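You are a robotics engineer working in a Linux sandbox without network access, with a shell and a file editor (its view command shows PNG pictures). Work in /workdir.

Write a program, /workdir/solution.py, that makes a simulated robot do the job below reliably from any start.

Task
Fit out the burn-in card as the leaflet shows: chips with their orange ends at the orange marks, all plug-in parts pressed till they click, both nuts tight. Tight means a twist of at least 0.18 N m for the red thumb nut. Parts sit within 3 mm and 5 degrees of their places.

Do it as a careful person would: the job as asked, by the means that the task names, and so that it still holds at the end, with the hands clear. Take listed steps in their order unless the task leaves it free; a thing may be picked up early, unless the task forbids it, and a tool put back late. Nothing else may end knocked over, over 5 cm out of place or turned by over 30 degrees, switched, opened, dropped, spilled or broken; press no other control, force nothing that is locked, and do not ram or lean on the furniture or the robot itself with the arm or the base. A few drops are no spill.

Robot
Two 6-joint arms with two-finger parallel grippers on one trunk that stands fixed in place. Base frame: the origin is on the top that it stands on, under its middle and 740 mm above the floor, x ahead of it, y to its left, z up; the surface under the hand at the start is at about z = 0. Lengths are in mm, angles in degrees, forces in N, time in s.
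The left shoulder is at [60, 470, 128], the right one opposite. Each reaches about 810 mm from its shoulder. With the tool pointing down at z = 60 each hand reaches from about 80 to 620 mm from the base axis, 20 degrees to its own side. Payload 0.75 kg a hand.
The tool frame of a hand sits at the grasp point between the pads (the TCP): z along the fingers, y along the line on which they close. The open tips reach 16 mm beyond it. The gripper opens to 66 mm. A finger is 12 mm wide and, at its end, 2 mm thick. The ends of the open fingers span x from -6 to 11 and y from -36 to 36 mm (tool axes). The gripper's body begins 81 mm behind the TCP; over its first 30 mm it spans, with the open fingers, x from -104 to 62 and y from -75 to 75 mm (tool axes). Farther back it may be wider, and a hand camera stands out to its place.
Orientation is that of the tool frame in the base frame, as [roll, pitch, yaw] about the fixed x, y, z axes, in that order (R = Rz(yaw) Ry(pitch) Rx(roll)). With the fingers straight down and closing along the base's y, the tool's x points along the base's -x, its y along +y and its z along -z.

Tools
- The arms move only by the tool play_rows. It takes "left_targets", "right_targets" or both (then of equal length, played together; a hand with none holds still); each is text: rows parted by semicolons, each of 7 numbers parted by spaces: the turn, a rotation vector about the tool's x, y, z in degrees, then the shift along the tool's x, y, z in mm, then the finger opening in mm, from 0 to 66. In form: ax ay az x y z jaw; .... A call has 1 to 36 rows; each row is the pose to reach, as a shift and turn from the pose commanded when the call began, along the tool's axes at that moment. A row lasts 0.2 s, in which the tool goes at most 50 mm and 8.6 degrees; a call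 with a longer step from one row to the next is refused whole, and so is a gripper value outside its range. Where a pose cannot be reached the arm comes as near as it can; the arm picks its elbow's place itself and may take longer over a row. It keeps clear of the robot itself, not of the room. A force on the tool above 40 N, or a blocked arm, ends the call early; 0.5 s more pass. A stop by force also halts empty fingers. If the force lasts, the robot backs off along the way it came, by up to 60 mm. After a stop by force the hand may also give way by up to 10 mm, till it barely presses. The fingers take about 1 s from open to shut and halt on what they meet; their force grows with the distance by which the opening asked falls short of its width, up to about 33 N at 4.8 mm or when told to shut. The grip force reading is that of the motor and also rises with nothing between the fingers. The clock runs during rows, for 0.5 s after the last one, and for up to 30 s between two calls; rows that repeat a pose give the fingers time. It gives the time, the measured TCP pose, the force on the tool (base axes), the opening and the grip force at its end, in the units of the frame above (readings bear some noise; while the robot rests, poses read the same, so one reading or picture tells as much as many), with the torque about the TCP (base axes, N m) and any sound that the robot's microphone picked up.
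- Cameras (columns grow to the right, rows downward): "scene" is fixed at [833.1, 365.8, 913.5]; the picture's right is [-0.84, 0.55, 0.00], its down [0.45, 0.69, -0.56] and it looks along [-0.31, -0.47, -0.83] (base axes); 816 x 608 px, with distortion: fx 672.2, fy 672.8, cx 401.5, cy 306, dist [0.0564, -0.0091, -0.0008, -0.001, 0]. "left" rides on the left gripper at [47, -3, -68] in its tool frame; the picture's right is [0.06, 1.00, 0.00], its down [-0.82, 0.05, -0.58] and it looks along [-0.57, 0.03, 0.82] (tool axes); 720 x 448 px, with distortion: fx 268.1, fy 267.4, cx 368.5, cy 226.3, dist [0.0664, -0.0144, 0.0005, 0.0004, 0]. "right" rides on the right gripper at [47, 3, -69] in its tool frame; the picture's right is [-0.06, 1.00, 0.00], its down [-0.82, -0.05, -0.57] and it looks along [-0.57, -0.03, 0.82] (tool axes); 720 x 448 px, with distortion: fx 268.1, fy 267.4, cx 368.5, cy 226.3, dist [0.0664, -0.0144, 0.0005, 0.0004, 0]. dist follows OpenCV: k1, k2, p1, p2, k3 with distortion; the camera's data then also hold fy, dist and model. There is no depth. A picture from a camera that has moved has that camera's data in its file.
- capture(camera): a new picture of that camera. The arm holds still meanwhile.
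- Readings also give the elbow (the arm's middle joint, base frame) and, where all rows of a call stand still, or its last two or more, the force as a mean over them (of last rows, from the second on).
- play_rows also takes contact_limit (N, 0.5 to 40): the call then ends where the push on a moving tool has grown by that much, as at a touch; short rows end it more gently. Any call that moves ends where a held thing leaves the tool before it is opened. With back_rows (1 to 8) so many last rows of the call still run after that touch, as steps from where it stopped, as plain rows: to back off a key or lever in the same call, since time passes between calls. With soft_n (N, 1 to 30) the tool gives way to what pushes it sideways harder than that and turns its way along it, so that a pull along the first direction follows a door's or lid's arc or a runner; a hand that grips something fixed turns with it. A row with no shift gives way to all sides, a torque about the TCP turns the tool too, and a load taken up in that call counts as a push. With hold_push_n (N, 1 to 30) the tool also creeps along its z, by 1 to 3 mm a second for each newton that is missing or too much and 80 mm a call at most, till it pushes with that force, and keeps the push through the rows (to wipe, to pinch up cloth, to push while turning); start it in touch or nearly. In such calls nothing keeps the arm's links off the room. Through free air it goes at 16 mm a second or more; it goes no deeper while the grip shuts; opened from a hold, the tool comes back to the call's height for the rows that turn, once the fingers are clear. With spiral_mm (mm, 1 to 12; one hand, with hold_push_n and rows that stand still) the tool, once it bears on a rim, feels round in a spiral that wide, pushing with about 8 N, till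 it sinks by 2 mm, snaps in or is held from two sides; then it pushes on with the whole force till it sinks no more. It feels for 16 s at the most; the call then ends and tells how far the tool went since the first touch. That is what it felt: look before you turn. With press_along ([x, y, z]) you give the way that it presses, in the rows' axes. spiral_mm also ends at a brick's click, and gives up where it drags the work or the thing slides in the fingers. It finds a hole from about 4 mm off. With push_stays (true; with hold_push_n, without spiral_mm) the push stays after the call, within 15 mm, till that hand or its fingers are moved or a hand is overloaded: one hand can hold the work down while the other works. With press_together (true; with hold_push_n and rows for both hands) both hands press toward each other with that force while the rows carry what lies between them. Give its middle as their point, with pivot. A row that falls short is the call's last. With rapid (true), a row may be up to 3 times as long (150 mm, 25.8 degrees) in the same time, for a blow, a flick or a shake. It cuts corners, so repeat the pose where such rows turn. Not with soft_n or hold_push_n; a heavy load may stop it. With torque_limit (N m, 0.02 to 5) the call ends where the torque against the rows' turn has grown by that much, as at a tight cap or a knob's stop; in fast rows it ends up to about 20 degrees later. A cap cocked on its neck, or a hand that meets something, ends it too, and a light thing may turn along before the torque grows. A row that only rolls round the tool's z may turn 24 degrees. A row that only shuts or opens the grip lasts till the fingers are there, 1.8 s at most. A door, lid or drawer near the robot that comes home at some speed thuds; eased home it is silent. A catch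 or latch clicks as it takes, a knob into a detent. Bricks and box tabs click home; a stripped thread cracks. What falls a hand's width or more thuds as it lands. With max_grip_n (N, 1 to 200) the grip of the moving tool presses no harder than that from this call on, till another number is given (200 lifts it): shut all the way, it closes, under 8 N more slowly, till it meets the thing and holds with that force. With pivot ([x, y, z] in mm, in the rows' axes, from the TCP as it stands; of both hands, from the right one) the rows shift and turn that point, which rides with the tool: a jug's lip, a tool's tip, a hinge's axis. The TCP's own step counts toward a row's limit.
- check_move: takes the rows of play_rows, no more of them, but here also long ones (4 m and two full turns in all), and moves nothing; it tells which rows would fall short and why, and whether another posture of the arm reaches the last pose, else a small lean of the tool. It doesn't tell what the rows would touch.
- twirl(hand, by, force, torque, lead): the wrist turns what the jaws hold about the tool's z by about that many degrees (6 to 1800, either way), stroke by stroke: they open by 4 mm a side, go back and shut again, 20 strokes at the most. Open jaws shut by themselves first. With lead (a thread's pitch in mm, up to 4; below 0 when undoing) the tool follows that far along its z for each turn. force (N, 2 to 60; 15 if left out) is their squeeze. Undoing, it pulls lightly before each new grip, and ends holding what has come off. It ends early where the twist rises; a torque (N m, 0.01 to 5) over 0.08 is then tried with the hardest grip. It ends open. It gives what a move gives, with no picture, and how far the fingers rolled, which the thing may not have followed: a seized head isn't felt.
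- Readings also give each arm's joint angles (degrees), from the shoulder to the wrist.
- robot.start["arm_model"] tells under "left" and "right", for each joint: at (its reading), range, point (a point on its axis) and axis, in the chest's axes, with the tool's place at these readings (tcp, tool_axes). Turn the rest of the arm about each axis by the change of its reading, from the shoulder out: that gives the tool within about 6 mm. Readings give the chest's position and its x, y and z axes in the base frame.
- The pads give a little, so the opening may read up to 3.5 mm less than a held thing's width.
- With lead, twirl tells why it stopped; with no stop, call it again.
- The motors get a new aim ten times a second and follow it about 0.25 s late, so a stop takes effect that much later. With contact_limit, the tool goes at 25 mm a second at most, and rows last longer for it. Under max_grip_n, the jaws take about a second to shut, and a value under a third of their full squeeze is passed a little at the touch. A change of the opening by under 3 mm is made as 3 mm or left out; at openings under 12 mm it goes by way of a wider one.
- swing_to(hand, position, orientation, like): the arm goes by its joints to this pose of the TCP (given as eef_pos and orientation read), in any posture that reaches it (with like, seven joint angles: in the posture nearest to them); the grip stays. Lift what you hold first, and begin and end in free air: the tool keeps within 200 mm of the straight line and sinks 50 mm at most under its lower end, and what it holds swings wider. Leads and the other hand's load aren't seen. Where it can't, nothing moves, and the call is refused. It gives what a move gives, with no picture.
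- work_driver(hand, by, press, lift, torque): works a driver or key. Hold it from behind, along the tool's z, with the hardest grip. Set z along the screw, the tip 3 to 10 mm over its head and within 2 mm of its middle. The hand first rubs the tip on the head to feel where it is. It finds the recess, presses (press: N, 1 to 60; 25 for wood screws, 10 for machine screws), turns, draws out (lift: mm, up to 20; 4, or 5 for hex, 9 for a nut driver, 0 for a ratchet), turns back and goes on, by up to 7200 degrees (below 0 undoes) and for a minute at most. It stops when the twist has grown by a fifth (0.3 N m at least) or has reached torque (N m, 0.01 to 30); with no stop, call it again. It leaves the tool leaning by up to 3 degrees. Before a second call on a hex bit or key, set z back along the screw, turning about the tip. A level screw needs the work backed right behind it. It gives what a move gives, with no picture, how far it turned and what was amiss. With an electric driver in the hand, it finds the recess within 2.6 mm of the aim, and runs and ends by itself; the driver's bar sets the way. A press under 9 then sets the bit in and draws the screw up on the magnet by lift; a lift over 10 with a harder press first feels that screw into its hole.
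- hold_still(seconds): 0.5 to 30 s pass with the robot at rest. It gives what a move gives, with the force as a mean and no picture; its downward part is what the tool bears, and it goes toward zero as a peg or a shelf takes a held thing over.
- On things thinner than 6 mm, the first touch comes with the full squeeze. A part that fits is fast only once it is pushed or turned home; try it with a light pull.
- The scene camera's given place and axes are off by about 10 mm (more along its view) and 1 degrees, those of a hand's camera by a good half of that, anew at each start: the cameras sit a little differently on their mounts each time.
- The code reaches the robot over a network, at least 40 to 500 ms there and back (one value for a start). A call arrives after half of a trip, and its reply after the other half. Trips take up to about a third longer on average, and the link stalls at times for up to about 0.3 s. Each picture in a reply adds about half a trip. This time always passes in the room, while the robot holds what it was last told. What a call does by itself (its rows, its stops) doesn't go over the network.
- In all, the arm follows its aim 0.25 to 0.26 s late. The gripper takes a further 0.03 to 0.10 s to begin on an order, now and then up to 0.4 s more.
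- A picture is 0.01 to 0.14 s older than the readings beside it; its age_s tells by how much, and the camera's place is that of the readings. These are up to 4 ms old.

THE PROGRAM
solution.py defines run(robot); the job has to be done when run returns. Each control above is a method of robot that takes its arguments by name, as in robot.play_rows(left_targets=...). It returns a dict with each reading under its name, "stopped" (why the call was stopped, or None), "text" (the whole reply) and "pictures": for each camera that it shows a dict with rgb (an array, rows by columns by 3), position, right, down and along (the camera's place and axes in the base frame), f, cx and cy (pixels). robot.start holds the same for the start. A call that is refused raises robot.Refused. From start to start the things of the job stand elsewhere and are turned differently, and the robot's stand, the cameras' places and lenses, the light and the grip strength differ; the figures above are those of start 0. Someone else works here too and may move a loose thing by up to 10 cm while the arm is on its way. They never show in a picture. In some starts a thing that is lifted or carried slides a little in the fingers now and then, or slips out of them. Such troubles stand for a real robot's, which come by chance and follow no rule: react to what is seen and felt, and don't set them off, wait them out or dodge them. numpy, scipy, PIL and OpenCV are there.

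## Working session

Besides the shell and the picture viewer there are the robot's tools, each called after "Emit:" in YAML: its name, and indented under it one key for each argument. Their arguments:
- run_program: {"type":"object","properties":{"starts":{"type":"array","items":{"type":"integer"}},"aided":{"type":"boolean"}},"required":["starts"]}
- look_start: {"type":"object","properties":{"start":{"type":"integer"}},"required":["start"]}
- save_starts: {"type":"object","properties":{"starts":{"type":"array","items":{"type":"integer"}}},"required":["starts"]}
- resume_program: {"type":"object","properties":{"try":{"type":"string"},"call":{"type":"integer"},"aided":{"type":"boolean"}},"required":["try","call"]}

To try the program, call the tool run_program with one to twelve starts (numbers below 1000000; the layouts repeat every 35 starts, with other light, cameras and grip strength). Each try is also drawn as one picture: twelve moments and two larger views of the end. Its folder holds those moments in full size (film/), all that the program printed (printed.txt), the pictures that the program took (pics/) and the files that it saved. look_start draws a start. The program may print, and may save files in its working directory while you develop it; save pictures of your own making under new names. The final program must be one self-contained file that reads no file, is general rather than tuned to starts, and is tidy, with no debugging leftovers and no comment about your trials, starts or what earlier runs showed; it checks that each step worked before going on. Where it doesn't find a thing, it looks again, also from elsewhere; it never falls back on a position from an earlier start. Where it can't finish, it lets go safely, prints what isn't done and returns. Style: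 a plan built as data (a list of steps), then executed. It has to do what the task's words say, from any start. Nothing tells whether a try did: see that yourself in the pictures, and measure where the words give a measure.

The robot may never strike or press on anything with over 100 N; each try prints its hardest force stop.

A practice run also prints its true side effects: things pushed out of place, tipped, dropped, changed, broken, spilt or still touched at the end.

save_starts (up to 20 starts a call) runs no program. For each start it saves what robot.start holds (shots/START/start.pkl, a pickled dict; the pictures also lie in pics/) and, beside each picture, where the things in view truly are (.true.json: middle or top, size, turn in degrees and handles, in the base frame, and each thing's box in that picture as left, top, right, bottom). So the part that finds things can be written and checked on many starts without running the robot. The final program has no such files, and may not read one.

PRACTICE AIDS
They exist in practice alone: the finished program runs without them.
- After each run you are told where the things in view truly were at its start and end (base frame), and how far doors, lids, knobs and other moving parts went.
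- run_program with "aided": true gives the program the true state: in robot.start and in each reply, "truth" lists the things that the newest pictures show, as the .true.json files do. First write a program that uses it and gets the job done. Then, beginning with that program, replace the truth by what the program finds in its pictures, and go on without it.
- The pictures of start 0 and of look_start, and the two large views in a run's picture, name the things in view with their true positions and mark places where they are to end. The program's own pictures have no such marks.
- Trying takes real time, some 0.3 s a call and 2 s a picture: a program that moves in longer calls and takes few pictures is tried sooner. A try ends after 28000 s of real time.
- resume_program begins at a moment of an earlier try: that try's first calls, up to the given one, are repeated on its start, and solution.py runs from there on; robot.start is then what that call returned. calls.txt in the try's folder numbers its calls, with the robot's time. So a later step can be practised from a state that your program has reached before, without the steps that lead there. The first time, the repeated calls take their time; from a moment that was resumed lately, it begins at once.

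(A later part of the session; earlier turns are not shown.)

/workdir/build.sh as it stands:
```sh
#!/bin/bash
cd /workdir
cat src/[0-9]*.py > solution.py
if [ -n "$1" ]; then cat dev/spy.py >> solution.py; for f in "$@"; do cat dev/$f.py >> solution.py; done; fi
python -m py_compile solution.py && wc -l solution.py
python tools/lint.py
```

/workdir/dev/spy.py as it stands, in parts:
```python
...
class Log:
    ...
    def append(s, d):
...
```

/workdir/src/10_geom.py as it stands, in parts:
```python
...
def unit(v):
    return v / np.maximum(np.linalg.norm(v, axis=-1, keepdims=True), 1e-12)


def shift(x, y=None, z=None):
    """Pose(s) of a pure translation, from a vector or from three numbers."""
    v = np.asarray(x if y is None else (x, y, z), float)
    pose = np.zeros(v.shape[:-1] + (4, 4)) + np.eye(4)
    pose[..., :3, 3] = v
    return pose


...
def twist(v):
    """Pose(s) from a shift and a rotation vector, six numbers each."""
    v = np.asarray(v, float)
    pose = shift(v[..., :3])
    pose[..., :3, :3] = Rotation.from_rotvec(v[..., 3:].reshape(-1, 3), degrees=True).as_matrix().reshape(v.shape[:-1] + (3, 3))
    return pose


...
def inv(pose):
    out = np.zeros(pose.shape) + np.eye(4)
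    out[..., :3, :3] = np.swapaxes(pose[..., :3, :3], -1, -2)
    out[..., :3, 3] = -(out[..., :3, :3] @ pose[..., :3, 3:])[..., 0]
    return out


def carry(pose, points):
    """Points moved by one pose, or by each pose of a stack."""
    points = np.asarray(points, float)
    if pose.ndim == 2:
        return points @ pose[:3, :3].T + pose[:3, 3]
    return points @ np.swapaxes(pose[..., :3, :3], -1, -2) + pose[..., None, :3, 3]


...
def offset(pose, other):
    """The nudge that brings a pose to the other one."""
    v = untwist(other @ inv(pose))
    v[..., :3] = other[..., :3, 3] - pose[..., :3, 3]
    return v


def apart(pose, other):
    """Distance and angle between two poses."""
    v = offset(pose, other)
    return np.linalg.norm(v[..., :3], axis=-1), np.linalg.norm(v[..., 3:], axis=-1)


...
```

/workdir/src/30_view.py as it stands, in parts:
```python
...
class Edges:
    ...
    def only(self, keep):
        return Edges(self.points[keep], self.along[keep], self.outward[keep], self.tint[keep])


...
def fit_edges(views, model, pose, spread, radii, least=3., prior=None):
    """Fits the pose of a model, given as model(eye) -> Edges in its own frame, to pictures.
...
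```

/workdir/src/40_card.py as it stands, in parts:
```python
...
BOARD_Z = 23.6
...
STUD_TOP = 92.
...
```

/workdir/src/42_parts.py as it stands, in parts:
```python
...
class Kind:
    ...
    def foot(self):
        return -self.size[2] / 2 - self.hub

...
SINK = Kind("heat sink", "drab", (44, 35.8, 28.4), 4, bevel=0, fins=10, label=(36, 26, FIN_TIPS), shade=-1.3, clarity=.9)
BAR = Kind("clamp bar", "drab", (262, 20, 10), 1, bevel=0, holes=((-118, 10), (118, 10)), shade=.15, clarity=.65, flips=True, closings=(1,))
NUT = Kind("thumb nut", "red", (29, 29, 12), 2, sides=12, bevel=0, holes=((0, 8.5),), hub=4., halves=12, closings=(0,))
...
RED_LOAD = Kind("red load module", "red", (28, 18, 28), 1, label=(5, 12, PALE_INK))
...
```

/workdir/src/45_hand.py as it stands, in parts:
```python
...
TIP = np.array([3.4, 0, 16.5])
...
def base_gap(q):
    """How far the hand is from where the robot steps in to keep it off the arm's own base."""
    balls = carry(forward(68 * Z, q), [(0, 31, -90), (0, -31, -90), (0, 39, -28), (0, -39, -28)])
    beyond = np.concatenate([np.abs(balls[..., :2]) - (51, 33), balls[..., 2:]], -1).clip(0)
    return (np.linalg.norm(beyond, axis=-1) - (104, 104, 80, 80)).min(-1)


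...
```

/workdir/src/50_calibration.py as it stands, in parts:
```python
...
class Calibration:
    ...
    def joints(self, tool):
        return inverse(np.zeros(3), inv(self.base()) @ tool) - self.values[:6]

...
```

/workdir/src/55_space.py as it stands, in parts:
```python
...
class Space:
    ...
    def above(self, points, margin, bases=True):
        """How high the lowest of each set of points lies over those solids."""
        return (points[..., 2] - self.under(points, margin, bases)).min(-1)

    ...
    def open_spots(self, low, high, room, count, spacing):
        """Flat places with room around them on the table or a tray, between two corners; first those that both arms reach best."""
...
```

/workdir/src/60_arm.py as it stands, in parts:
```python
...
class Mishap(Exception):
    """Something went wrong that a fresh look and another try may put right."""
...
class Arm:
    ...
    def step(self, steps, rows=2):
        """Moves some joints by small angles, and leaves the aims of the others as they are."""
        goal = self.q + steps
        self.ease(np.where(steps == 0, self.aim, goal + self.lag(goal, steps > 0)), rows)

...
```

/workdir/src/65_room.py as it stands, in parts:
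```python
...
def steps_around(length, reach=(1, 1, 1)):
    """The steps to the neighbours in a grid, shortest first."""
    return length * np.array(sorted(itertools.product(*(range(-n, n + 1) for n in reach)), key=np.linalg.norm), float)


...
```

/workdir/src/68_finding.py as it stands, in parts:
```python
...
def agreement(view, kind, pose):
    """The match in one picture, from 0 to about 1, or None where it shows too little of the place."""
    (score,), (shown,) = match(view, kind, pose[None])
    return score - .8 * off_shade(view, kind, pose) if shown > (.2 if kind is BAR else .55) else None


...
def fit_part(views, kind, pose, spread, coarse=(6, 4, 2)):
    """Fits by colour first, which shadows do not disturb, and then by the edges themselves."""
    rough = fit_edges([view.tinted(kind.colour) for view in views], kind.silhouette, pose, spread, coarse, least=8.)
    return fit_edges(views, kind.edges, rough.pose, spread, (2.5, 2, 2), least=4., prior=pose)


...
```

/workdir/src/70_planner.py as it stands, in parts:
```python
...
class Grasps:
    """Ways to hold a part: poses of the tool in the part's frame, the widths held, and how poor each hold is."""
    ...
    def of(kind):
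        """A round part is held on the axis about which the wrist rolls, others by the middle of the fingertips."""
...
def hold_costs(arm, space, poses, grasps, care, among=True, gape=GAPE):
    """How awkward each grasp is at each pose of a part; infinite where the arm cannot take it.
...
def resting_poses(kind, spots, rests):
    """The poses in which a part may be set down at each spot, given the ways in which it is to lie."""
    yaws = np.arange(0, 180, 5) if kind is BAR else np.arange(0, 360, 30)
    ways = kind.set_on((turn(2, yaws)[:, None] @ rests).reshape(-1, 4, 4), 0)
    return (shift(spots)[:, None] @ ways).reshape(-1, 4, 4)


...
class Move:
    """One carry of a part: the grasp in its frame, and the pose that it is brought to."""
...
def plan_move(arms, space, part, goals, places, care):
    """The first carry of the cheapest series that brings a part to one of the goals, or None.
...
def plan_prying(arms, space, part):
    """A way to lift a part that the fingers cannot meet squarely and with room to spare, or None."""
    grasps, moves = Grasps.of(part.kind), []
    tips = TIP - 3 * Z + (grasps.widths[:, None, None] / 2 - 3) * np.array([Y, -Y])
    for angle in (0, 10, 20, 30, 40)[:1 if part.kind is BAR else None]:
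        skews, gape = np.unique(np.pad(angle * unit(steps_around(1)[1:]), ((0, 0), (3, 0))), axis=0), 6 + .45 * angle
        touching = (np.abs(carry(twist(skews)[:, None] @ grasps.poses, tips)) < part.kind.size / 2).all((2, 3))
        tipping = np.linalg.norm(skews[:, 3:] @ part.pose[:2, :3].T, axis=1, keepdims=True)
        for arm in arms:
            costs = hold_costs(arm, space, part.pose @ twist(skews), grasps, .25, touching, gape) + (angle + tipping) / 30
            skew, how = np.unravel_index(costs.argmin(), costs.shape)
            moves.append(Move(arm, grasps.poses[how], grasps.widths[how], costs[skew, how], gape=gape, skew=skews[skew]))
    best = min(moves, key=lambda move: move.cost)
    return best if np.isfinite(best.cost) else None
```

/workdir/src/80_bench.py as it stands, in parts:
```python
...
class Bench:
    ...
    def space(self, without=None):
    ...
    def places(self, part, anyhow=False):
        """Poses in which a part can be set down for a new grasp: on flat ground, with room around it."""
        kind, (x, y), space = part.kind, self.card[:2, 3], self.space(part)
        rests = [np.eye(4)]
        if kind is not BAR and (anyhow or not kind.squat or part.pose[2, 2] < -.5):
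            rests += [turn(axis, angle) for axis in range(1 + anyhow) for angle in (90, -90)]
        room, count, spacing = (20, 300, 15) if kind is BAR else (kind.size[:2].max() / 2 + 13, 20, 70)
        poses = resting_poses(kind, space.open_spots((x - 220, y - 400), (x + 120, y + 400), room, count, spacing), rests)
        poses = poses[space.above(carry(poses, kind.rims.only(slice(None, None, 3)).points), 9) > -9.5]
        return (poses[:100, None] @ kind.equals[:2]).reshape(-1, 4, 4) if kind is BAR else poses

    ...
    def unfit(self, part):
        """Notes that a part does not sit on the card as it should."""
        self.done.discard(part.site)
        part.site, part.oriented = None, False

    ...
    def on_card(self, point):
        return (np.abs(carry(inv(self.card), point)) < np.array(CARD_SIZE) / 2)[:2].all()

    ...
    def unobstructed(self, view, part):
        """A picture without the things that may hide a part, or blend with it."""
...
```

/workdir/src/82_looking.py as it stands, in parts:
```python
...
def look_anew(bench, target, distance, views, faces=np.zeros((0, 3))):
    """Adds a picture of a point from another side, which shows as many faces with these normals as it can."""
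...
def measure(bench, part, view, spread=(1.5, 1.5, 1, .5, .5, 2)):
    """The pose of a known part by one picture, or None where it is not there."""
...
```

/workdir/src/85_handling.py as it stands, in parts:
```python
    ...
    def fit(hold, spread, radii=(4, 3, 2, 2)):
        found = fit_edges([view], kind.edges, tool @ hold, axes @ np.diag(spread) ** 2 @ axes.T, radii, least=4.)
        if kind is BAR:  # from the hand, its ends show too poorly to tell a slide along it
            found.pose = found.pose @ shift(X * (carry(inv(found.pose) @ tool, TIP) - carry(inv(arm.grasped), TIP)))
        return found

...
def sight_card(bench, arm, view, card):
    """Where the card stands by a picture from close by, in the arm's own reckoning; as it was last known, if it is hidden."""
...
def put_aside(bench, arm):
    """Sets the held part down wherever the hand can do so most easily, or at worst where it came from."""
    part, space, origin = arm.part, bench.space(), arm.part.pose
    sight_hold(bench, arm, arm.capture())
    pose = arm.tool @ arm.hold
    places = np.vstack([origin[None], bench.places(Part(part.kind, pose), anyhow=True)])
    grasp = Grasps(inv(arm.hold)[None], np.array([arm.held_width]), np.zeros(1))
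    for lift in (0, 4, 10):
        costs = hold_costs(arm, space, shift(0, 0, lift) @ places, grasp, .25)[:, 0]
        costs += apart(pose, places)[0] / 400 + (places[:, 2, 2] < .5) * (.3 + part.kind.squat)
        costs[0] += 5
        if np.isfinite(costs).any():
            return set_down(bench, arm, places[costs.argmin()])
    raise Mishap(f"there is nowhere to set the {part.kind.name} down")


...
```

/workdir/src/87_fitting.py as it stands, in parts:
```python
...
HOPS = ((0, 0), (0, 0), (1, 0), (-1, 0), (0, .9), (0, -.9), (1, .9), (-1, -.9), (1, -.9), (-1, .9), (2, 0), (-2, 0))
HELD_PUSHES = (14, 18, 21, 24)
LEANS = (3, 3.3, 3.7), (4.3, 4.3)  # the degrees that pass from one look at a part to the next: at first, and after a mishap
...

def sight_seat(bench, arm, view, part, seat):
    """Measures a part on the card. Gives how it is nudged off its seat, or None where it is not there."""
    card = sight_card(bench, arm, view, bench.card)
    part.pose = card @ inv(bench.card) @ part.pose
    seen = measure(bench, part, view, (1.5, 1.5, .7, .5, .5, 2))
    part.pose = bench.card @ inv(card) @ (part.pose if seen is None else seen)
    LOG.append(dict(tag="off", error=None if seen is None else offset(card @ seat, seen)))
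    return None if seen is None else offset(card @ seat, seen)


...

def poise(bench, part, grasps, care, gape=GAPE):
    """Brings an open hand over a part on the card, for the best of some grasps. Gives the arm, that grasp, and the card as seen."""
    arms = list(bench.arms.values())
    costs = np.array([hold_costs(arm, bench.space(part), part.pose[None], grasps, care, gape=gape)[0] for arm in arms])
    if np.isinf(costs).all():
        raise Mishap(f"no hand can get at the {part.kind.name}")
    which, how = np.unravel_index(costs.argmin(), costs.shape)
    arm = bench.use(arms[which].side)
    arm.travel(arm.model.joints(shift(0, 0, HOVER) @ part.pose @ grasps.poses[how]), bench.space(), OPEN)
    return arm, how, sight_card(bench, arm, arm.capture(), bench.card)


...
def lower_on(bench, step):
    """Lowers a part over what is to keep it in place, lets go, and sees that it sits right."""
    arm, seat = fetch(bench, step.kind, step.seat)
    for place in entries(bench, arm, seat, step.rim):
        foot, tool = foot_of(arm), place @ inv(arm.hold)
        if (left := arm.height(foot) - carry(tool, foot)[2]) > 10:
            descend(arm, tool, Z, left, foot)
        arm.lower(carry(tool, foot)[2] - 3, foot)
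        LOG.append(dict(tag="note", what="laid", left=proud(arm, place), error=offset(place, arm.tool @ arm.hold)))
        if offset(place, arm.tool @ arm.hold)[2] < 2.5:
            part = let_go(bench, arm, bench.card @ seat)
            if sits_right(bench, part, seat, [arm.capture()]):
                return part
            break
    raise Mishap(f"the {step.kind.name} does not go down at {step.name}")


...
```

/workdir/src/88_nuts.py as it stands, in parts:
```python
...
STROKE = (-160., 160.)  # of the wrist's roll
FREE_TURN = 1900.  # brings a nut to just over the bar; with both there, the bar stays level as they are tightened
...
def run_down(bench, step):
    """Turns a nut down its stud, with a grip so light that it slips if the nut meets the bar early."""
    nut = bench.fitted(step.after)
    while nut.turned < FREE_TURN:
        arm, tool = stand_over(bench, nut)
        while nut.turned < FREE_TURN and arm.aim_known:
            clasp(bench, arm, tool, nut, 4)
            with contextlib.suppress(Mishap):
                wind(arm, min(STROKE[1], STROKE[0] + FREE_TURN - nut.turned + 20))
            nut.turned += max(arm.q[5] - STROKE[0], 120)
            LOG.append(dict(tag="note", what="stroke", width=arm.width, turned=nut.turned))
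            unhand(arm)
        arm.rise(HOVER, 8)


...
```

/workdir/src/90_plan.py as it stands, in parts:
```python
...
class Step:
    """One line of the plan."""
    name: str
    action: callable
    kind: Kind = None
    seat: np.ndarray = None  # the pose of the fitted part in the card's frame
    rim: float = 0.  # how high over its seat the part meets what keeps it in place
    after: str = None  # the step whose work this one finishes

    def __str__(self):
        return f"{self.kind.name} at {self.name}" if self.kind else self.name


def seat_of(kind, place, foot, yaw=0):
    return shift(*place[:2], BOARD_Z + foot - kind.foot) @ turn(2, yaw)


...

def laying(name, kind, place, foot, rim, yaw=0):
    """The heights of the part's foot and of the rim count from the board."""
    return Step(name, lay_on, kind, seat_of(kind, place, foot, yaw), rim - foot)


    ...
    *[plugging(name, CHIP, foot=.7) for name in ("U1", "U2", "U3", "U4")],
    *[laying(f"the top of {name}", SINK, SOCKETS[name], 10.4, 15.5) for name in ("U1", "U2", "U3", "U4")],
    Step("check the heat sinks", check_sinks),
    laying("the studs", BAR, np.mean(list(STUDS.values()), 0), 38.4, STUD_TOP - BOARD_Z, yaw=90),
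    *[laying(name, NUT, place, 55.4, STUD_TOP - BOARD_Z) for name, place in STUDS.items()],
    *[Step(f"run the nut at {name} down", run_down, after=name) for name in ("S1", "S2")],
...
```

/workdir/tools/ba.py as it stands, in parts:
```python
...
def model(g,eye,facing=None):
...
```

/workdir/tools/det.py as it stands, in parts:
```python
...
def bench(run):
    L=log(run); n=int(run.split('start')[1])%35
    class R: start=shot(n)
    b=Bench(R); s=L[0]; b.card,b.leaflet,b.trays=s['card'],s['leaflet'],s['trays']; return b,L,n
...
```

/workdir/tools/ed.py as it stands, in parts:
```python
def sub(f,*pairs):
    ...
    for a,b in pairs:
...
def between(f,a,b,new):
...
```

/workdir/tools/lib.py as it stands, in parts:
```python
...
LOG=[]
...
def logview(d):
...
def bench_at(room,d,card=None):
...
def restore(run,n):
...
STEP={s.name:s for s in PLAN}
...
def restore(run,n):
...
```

```bash
cd /workdir/tools; cat > a_.py <<'EOF'
from lib import *
for run,n in (('031_start135',1111),('030_start100',1100)):
    b=restore(run,n); p=[p for p in b.parts if p.kind is RED_LOAD][0]; space=b.space(p); arm=b.arms['right']; part=p; print(p.pose[:3,3],p.pose[:3,:3])
    grasps=Grasps.of(part.kind)
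    tips = TIP - 3 * Z + (grasps.widths[:, None, None] / 2 - 3) * np.array([Y, -Y])
    for angle in (10,15,20,25,30,35,40):
        skews, gape = np.unique(np.pad(angle * unit(steps_around(1)[1:]), ((0, 0), (3, 0))), axis=0), 6 + .45 * angle
        touching = (np.abs(carry(twist(skews)[:, None] @ grasps.poses, tips)) < part.kind.size / 2).all((2, 3))
        for nm,t in (('touch',touching),('any',True)):
            costs = hold_costs(arm, space, part.pose @ twist(skews), grasps, .25, t, gape)
            print(angle,nm,[(skews[k,3:].round().tolist(),round(costs[k].min(),1)) for k in range(len(skews)) if np.isfinite(costs[k].min())])
EOF
python a_.py | sed 's/np.float64//g; s/\.0//g'
```

```text
[ 175.88 -400.72    9.85] [[ 0.24  02 -0.97]
 [-0.97 -05 -0.24]
 [-06  1.    01]]
10 touch []
10 any []
15 touch []
15 any []
20 touch [([0, -14, -14], (0.7))]
20 any [([0, -14, -14], (0.7)), ([0, 0, -20], (0.7))]
25 touch [([-18, 0, -18], (1.7)), ([-14, -14, -14], (0.7)), ([0, -18, -18], (1.5)), ([14, -14, -14], (0.5))]
25 any [([-18, 0, -18], (1.7)), ([-14, -14, -14], (0.7)), ([0, -18, -18], (1.5)), ([14, -14, -14], (0.5)), ([18, 0, -18], (2.5))]
30 touch [([-17, -17, -17], (0.8))]
30 any [([-21, 0, -21], (0.5)), ([-21, 21, 0], (2.8)), ([-17, -17, -17], (0.8)), ([-17, 17, -17], (2.3)), ([21, 0, -21], (1.6))]
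35 touch [([0, -35, 0], (1.5)), ([0, 35, 0], (2.5))]
35 any [([-25, 25, 0], (2.7)), ([-20, -20, -20], (1.3)), ([-20, 20, -20], (3.2)), ([0, -35, 0], (1.5)), ([0, 35, 0], (2.5))]
40 touch [([0, -40, 0], (2)), ([0, 40, 0], (2.4)), ([28, -28, 0], (2.1))]
40 any [([-23, -23, -23], (1.5)), ([-23, 23, -23], (2.8)), ([0, -40, 0], (2)), ([0, 40, 0], (2.4)), ([28, -28, 0], (2.1))]
[ 196.62 -421.66    8.83] [[-0.26  0.    0.96]
 [ 0.96 -0.    0.26]
 [ 0.    1.   -0.  ]]
10 touch []
10 any []
15 touch []
15 any []
20 touch []
20 any []
25 touch [([0, -18, 18], (1.1))]
25 any [([0, -18, 18], (1.1))]
30 touch []
30 any [([-17, -17, 17], (0.7)), ([21, 21, 0], (2.7))]
35 touch [([0, -35, 0], (1.4)), ([0, 35, 0], (2.3)), ([20, -20, 20], (1.5))]
35 any [([0, -35, 0], (1.4)), ([0, 35, 0], (2.3)), ([20, -20, 20], (0.9))]
40 touch [([0, -40, 0], (0.7)), ([0, 40, 0], (2.3))]
40 any [([0, -40, 0], (0.7)), ([0, 40, 0], (2.3)), ([23, -23, 23], (2)), ([23, 23, 23], (2.7))]
```

```bash
cd /workdir/tools; kill -- -$(cat /tmp/bash_jobs.1000/610621b8d289/pid) 2>/dev/null; cat > e_.py <<'EOF'
from ed import *
between('87_fitting.py','def sight_seat(','def poise(','''def likeliest_near(view, kind, pose):
    """The pose that fits best of those around a measured one, since the dark rim of a socket can pass for a part's foot."""
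    starts = shift(6 * np.array([X, -X, Y, -Y])) @ pose
    fits = [fit_edges([view], kind.edges, pose, SEATED, (2, 2), least=4.)] + [fit_part([view], kind, start, SEATED, (4, 3, 2)) for start in starts]
    return max(fits, key=lambda fit: fit.hits * (agreement(view, kind, fit.pose) or 0)).pose


def sight_seat(bench, arm, view, part, seat):
    """Measures a part on the card. Gives how it is nudged off its seat, or None where it is not there."""
    card = sight_card(bench, arm, view, bench.card)
    part.pose = card @ inv(bench.card) @ part.pose
    seen = measure(bench, part, view, SEATED)
    if seen is not None and part.kind is SINK:
        seen = likeliest_near(bench.unobstructed(view, part), SINK, seen)
    part.pose = bench.card @ inv(card) @ (part.pose if seen is None else seen)
    LOG.append(dict(tag="off", error=None if seen is None else offset(card @ seat, seen)))
    return None if seen is None else offset(card @ seat, seen)


def is_small(off, kind):
    """Whether a part that is nudged off its seat by so much is still in place, and down at every corner."""
    highest = off[2] + np.radians(np.linalg.norm(off[3:5])) * kind.size[0] / 2
    return np.linalg.norm(off[:3]) < 2.5 and np.linalg.norm(off[3:5 + (kind is not NUT)]) < 4 and highest < 2.8


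def sits_right(bench, part, seat, views):
    """Whether most pictures show a part to sit right, beginning with any that is given. If not, it counts as loose."""
    verdicts = []
    while verdicts.count(False) < 3:
        if verdicts or not views:
            look_anew(bench, part.pose[:3, 3], 150, views)
        part.pose = bench.card @ seat
        off = sight_seat(bench, bench.active, views[-1], part, seat)
        verdicts.append(off is not None and is_small(off, part.kind))
        if np.mean(verdicts) > .5:
            return True
    bench.unfit(part)
    return False


''')
sub('87_fitting.py',
("HELD_PUSHES =","SEATED = (1.5, 1.5, .7, .5, .5, 2)  # how far a part that has been set in its place is likely to be off\nHELD_PUSHES ="),
("arm.tool @ arm.hold)[2] < 2.5:\n            part = let_go","arm.tool @ arm.hold)[2] < step.drop:\n            part = let_go"),
('''    raise Mishap(f"the {step.kind.name} does not go down at''','''    bench.done.discard(step.after)
    raise Mishap(f"the {step.kind.name} does not go down at'''))
sub('90_plan.py',
("    after: str = None  # the step whose work this one finishes\n","    drop: float = 0.  # how high over its seat it is sure to have passed that, and may be let go\n    after: str = None  # the step whose work this one builds on\n"),
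('''def laying(name, kind, place, foot, rim, yaw=0):''','''def laying(name, kind, place, foot, rim, drop, yaw=0, after=None):'''),
("seat_of(kind, place, foot, yaw), rim - foot)","seat_of(kind, place, foot, yaw), rim - foot, drop, after)"),
("SOCKETS[name], 10.4, 15.5)","SOCKETS[name], 10.4, 15.5, drop=1)"),
("38.4, STUD_TOP - BOARD_Z, yaw=90)","38.4, STUD_TOP - BOARD_Z, drop=11, yaw=90, after=\"check the heat sinks\")"),
("55.4, STUD_TOP - BOARD_Z)","55.4, STUD_TOP - BOARD_Z, drop=2.5)"))
sub('88_nuts.py',
("with a grip so light that it slips if the nut meets the bar early.","with a grip so light that it slips off if the nut meets the bar early."),
("            nut.turned += max(arm.q[5] - STROKE[0], 120)\n","            nut.turned += max(arm.q[5] - STROKE[0], 120) if arm.width > NUT.size[0] - 5 else FREE_TURN\n"))
between('80_bench.py','        room, count, spacing =','        return (poses[:100','''        margin = 6 if anyhow else 9
        room, count, spacing = (20, 300, 15) if kind is BAR else (kind.size[:2].max() / 2 + 13, 20, 70)
        spots = space.open_spots((x - 220, y - 400), (x + 120, y + 400), room, count, spacing)
        if kind is not BAR:  # the strip before the card is all that both hands reach, and only some of it
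            spots = np.vstack([spots, space.open_spots((x - 220, -100), (x - 95, 100), room - 6 * anyhow, 9, 22)])
        poses = resting_poses(kind, spots, rests)
        poses = poses[space.above(carry(poses, kind.rims.only(slice(None, None, 3)).points), margin) > -margin - .5]
''')
sub('85_handling.py',
('or at worst where it came from."""','or at worst where it came from.\n\n    The bar is best off there, on its supports.\n    """'),
("        costs[0] += 5\n","        costs[0] += -1 if part.kind is BAR and not bench.on_card(origin[:3, 3]) else 5\n"))
between('70_planner.py','    for angle in (0, 10, 20, 30, 40)','    best = min(moves','''    for angle in (0, 10, 15, 20, 25, 30, 35)[:1 if part.kind is BAR else None]:
        skews = np.unique(np.pad(angle * unit(steps_around(1, (2, 2, 2))[1:]), ((0, 0), (3, 0))).round(1), axis=0)
        touching = (np.abs(carry(twist(skews)[:, None] @ grasps.poses, tips)) < part.kind.size / 2).all((2, 3))
        tipping, gape = np.linalg.norm(skews[:, 3:] @ part.pose[:2, :3].T, axis=1, keepdims=True), 6 + .45 * angle
        for arm in arms:
            costs = hold_costs(arm, space, part.pose @ twist(skews), grasps, .25, touching, gape) + (angle / 20) ** 2 + tipping / 60
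            skew, how = np.unravel_index(costs.argmin(), costs.shape)
            moves.append(Move(arm, grasps.poses[how], grasps.widths[how], costs[skew, how], gape=gape, skew=skews[skew]))
''')
EOF
python e_.py; grep -n "def steps_around" -A6 ../src/10_geom.py; cat > a_.py <<'EOF'
from lib import *
for run,n in (('031_start135',1111),('030_start100',1100)):
    b=restore(run,n); p=[p for p in b.parts if p.kind is RED_LOAD][0]; t=time.time()
    m=plan_prying(list(b.arms.values()),b.space(p),p); print(m.skew,m.cost,time.time()-t,m.arm.model.joints(p.pose@twist(m.skew)@m.grasp),base_gap(m.arm.model.joints(p.pose@twist(m.skew)@m.grasp)))
b=restore('031_start126',799); nut=[p for p in b.parts if p.kind is NUT][0]
for anyhow in (False,True):
    t=time.time(); m=plan_move(list(b.arms.values()),b.space(nut),nut,b.card@STEP['S1'].seat@NUT.equals,b.places(nut,anyhow),1.); print(m and (m.place[:3,3],m.cost),time.time()-t)
S=pickle.load(open('/tmp/sinkset.pkl','rb'))
for run,room,d,m in S:
    b=bench_at(room,d); v=logview(d); was=m['was']
    p=min((p for p in b.parts if p.kind is SINK),key=lambda p:apart(p.pose,was)[0]); p.pose=was
    off=offset(was,likeliest_near(b.unobstructed(v,p),SINK,m['pose']))
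    if not is_small(off,SINK): print(run,d['n'],off,offset(was,m['pose']))
EOF
python a_.py
```

```text
[  0.    0.    0.    6.7 -13.3 -13.3] 1.926114906092022 3.7475075721740723 [  4.89  -2.75 143.79  15.66  67.75  -9.29] 20.972738269848662
[  0.    0.    0.    8.3 -16.7  16.7] 2.6722021551232045 2.8053693771362305 [  4.96   9.28 136.27  14.62  76.94  -5.44] 27.96389423292524
(array([355., -34.,  10.]), np.float32(2.3569908)) 0.979865312576294
(array([355., -34.,  10.]), np.float32(2.3569908)) 1.3835113048553467
030_start100 371 [-0.1   3.2  -0.35 -1.2  -0.11 -0.2 ] [-0.09 -0.64 -0.37 -0.34 -0.1   0.03]
030_start102 682 [ 0.15 -0.54 -2.94 -0.03  0.24  0.11] [-0.05 -0.64 -2.54  0.11 -0.05  0.18]
030_start76 835 [ 0.85 -0.43 -4.59  0.23 -0.4   1.41] [ 0.84 -0.54 -4.35  0.16 -0.29  1.38]
030_start76 837 [ 1.67 -0.64 -4.63 -0.23  0.3   1.43] [-3.76 -1.88 -0.57 -0.4   0.    2.07]
030_start76 842 [-0.33 -3.09  0.7   0.52 -0.38  1.7 ] [-0.42  1.3   0.32  0.11  0.03  1.69]
030_start83 411 [ 0.47  3.03 -0.21 -0.89 -0.13 -0.13] [ 0.38 -0.36 -0.23 -0.31 -0.06 -0.02]
031_start107 285 [ 0.27  4.14 -0.61  0.01  0.01 -0.03] [ 0.23 -0.37 -0.26 -0.34  0.    0.08]
031_start107 337 [-0.05  7.58 -1.57 -0.17 -0.48  0.77] [ 0.04  0.88 -0.69 -0.06 -0.04 -0.07]
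031_start107 520 [ 0.39  5.95  0.47 -0.47 -0.56  0.76] [ 0.47  5.34  0.34  0.09 -0.3  -0.46]
031_start107 522 [-0.42  7.87  0.47  0.32  0.22  1.61] [-0.59  2.37 -0.19  0.38 -0.    0.23]
```

```bash
cd /workdir; ls; ./build.sh full; wc -l solution.py; cat dev/drops.txt drops.txt 2>/dev/null; ls runs | tail -5
```

```text
__pycache__
build.sh
dev
drops.txt
pics
runs
shots
solution.py
src
src_bak012
src_bak022
src_bak025
src_bak026
src_bak029
src_bak030
start0
tools
view
2870 solution.py
undefined {} attrs {'ravel': 725}
unused []
2870 solution.py
{}
031_start126
031_start130
031_start133
031_start134
031_start135
```

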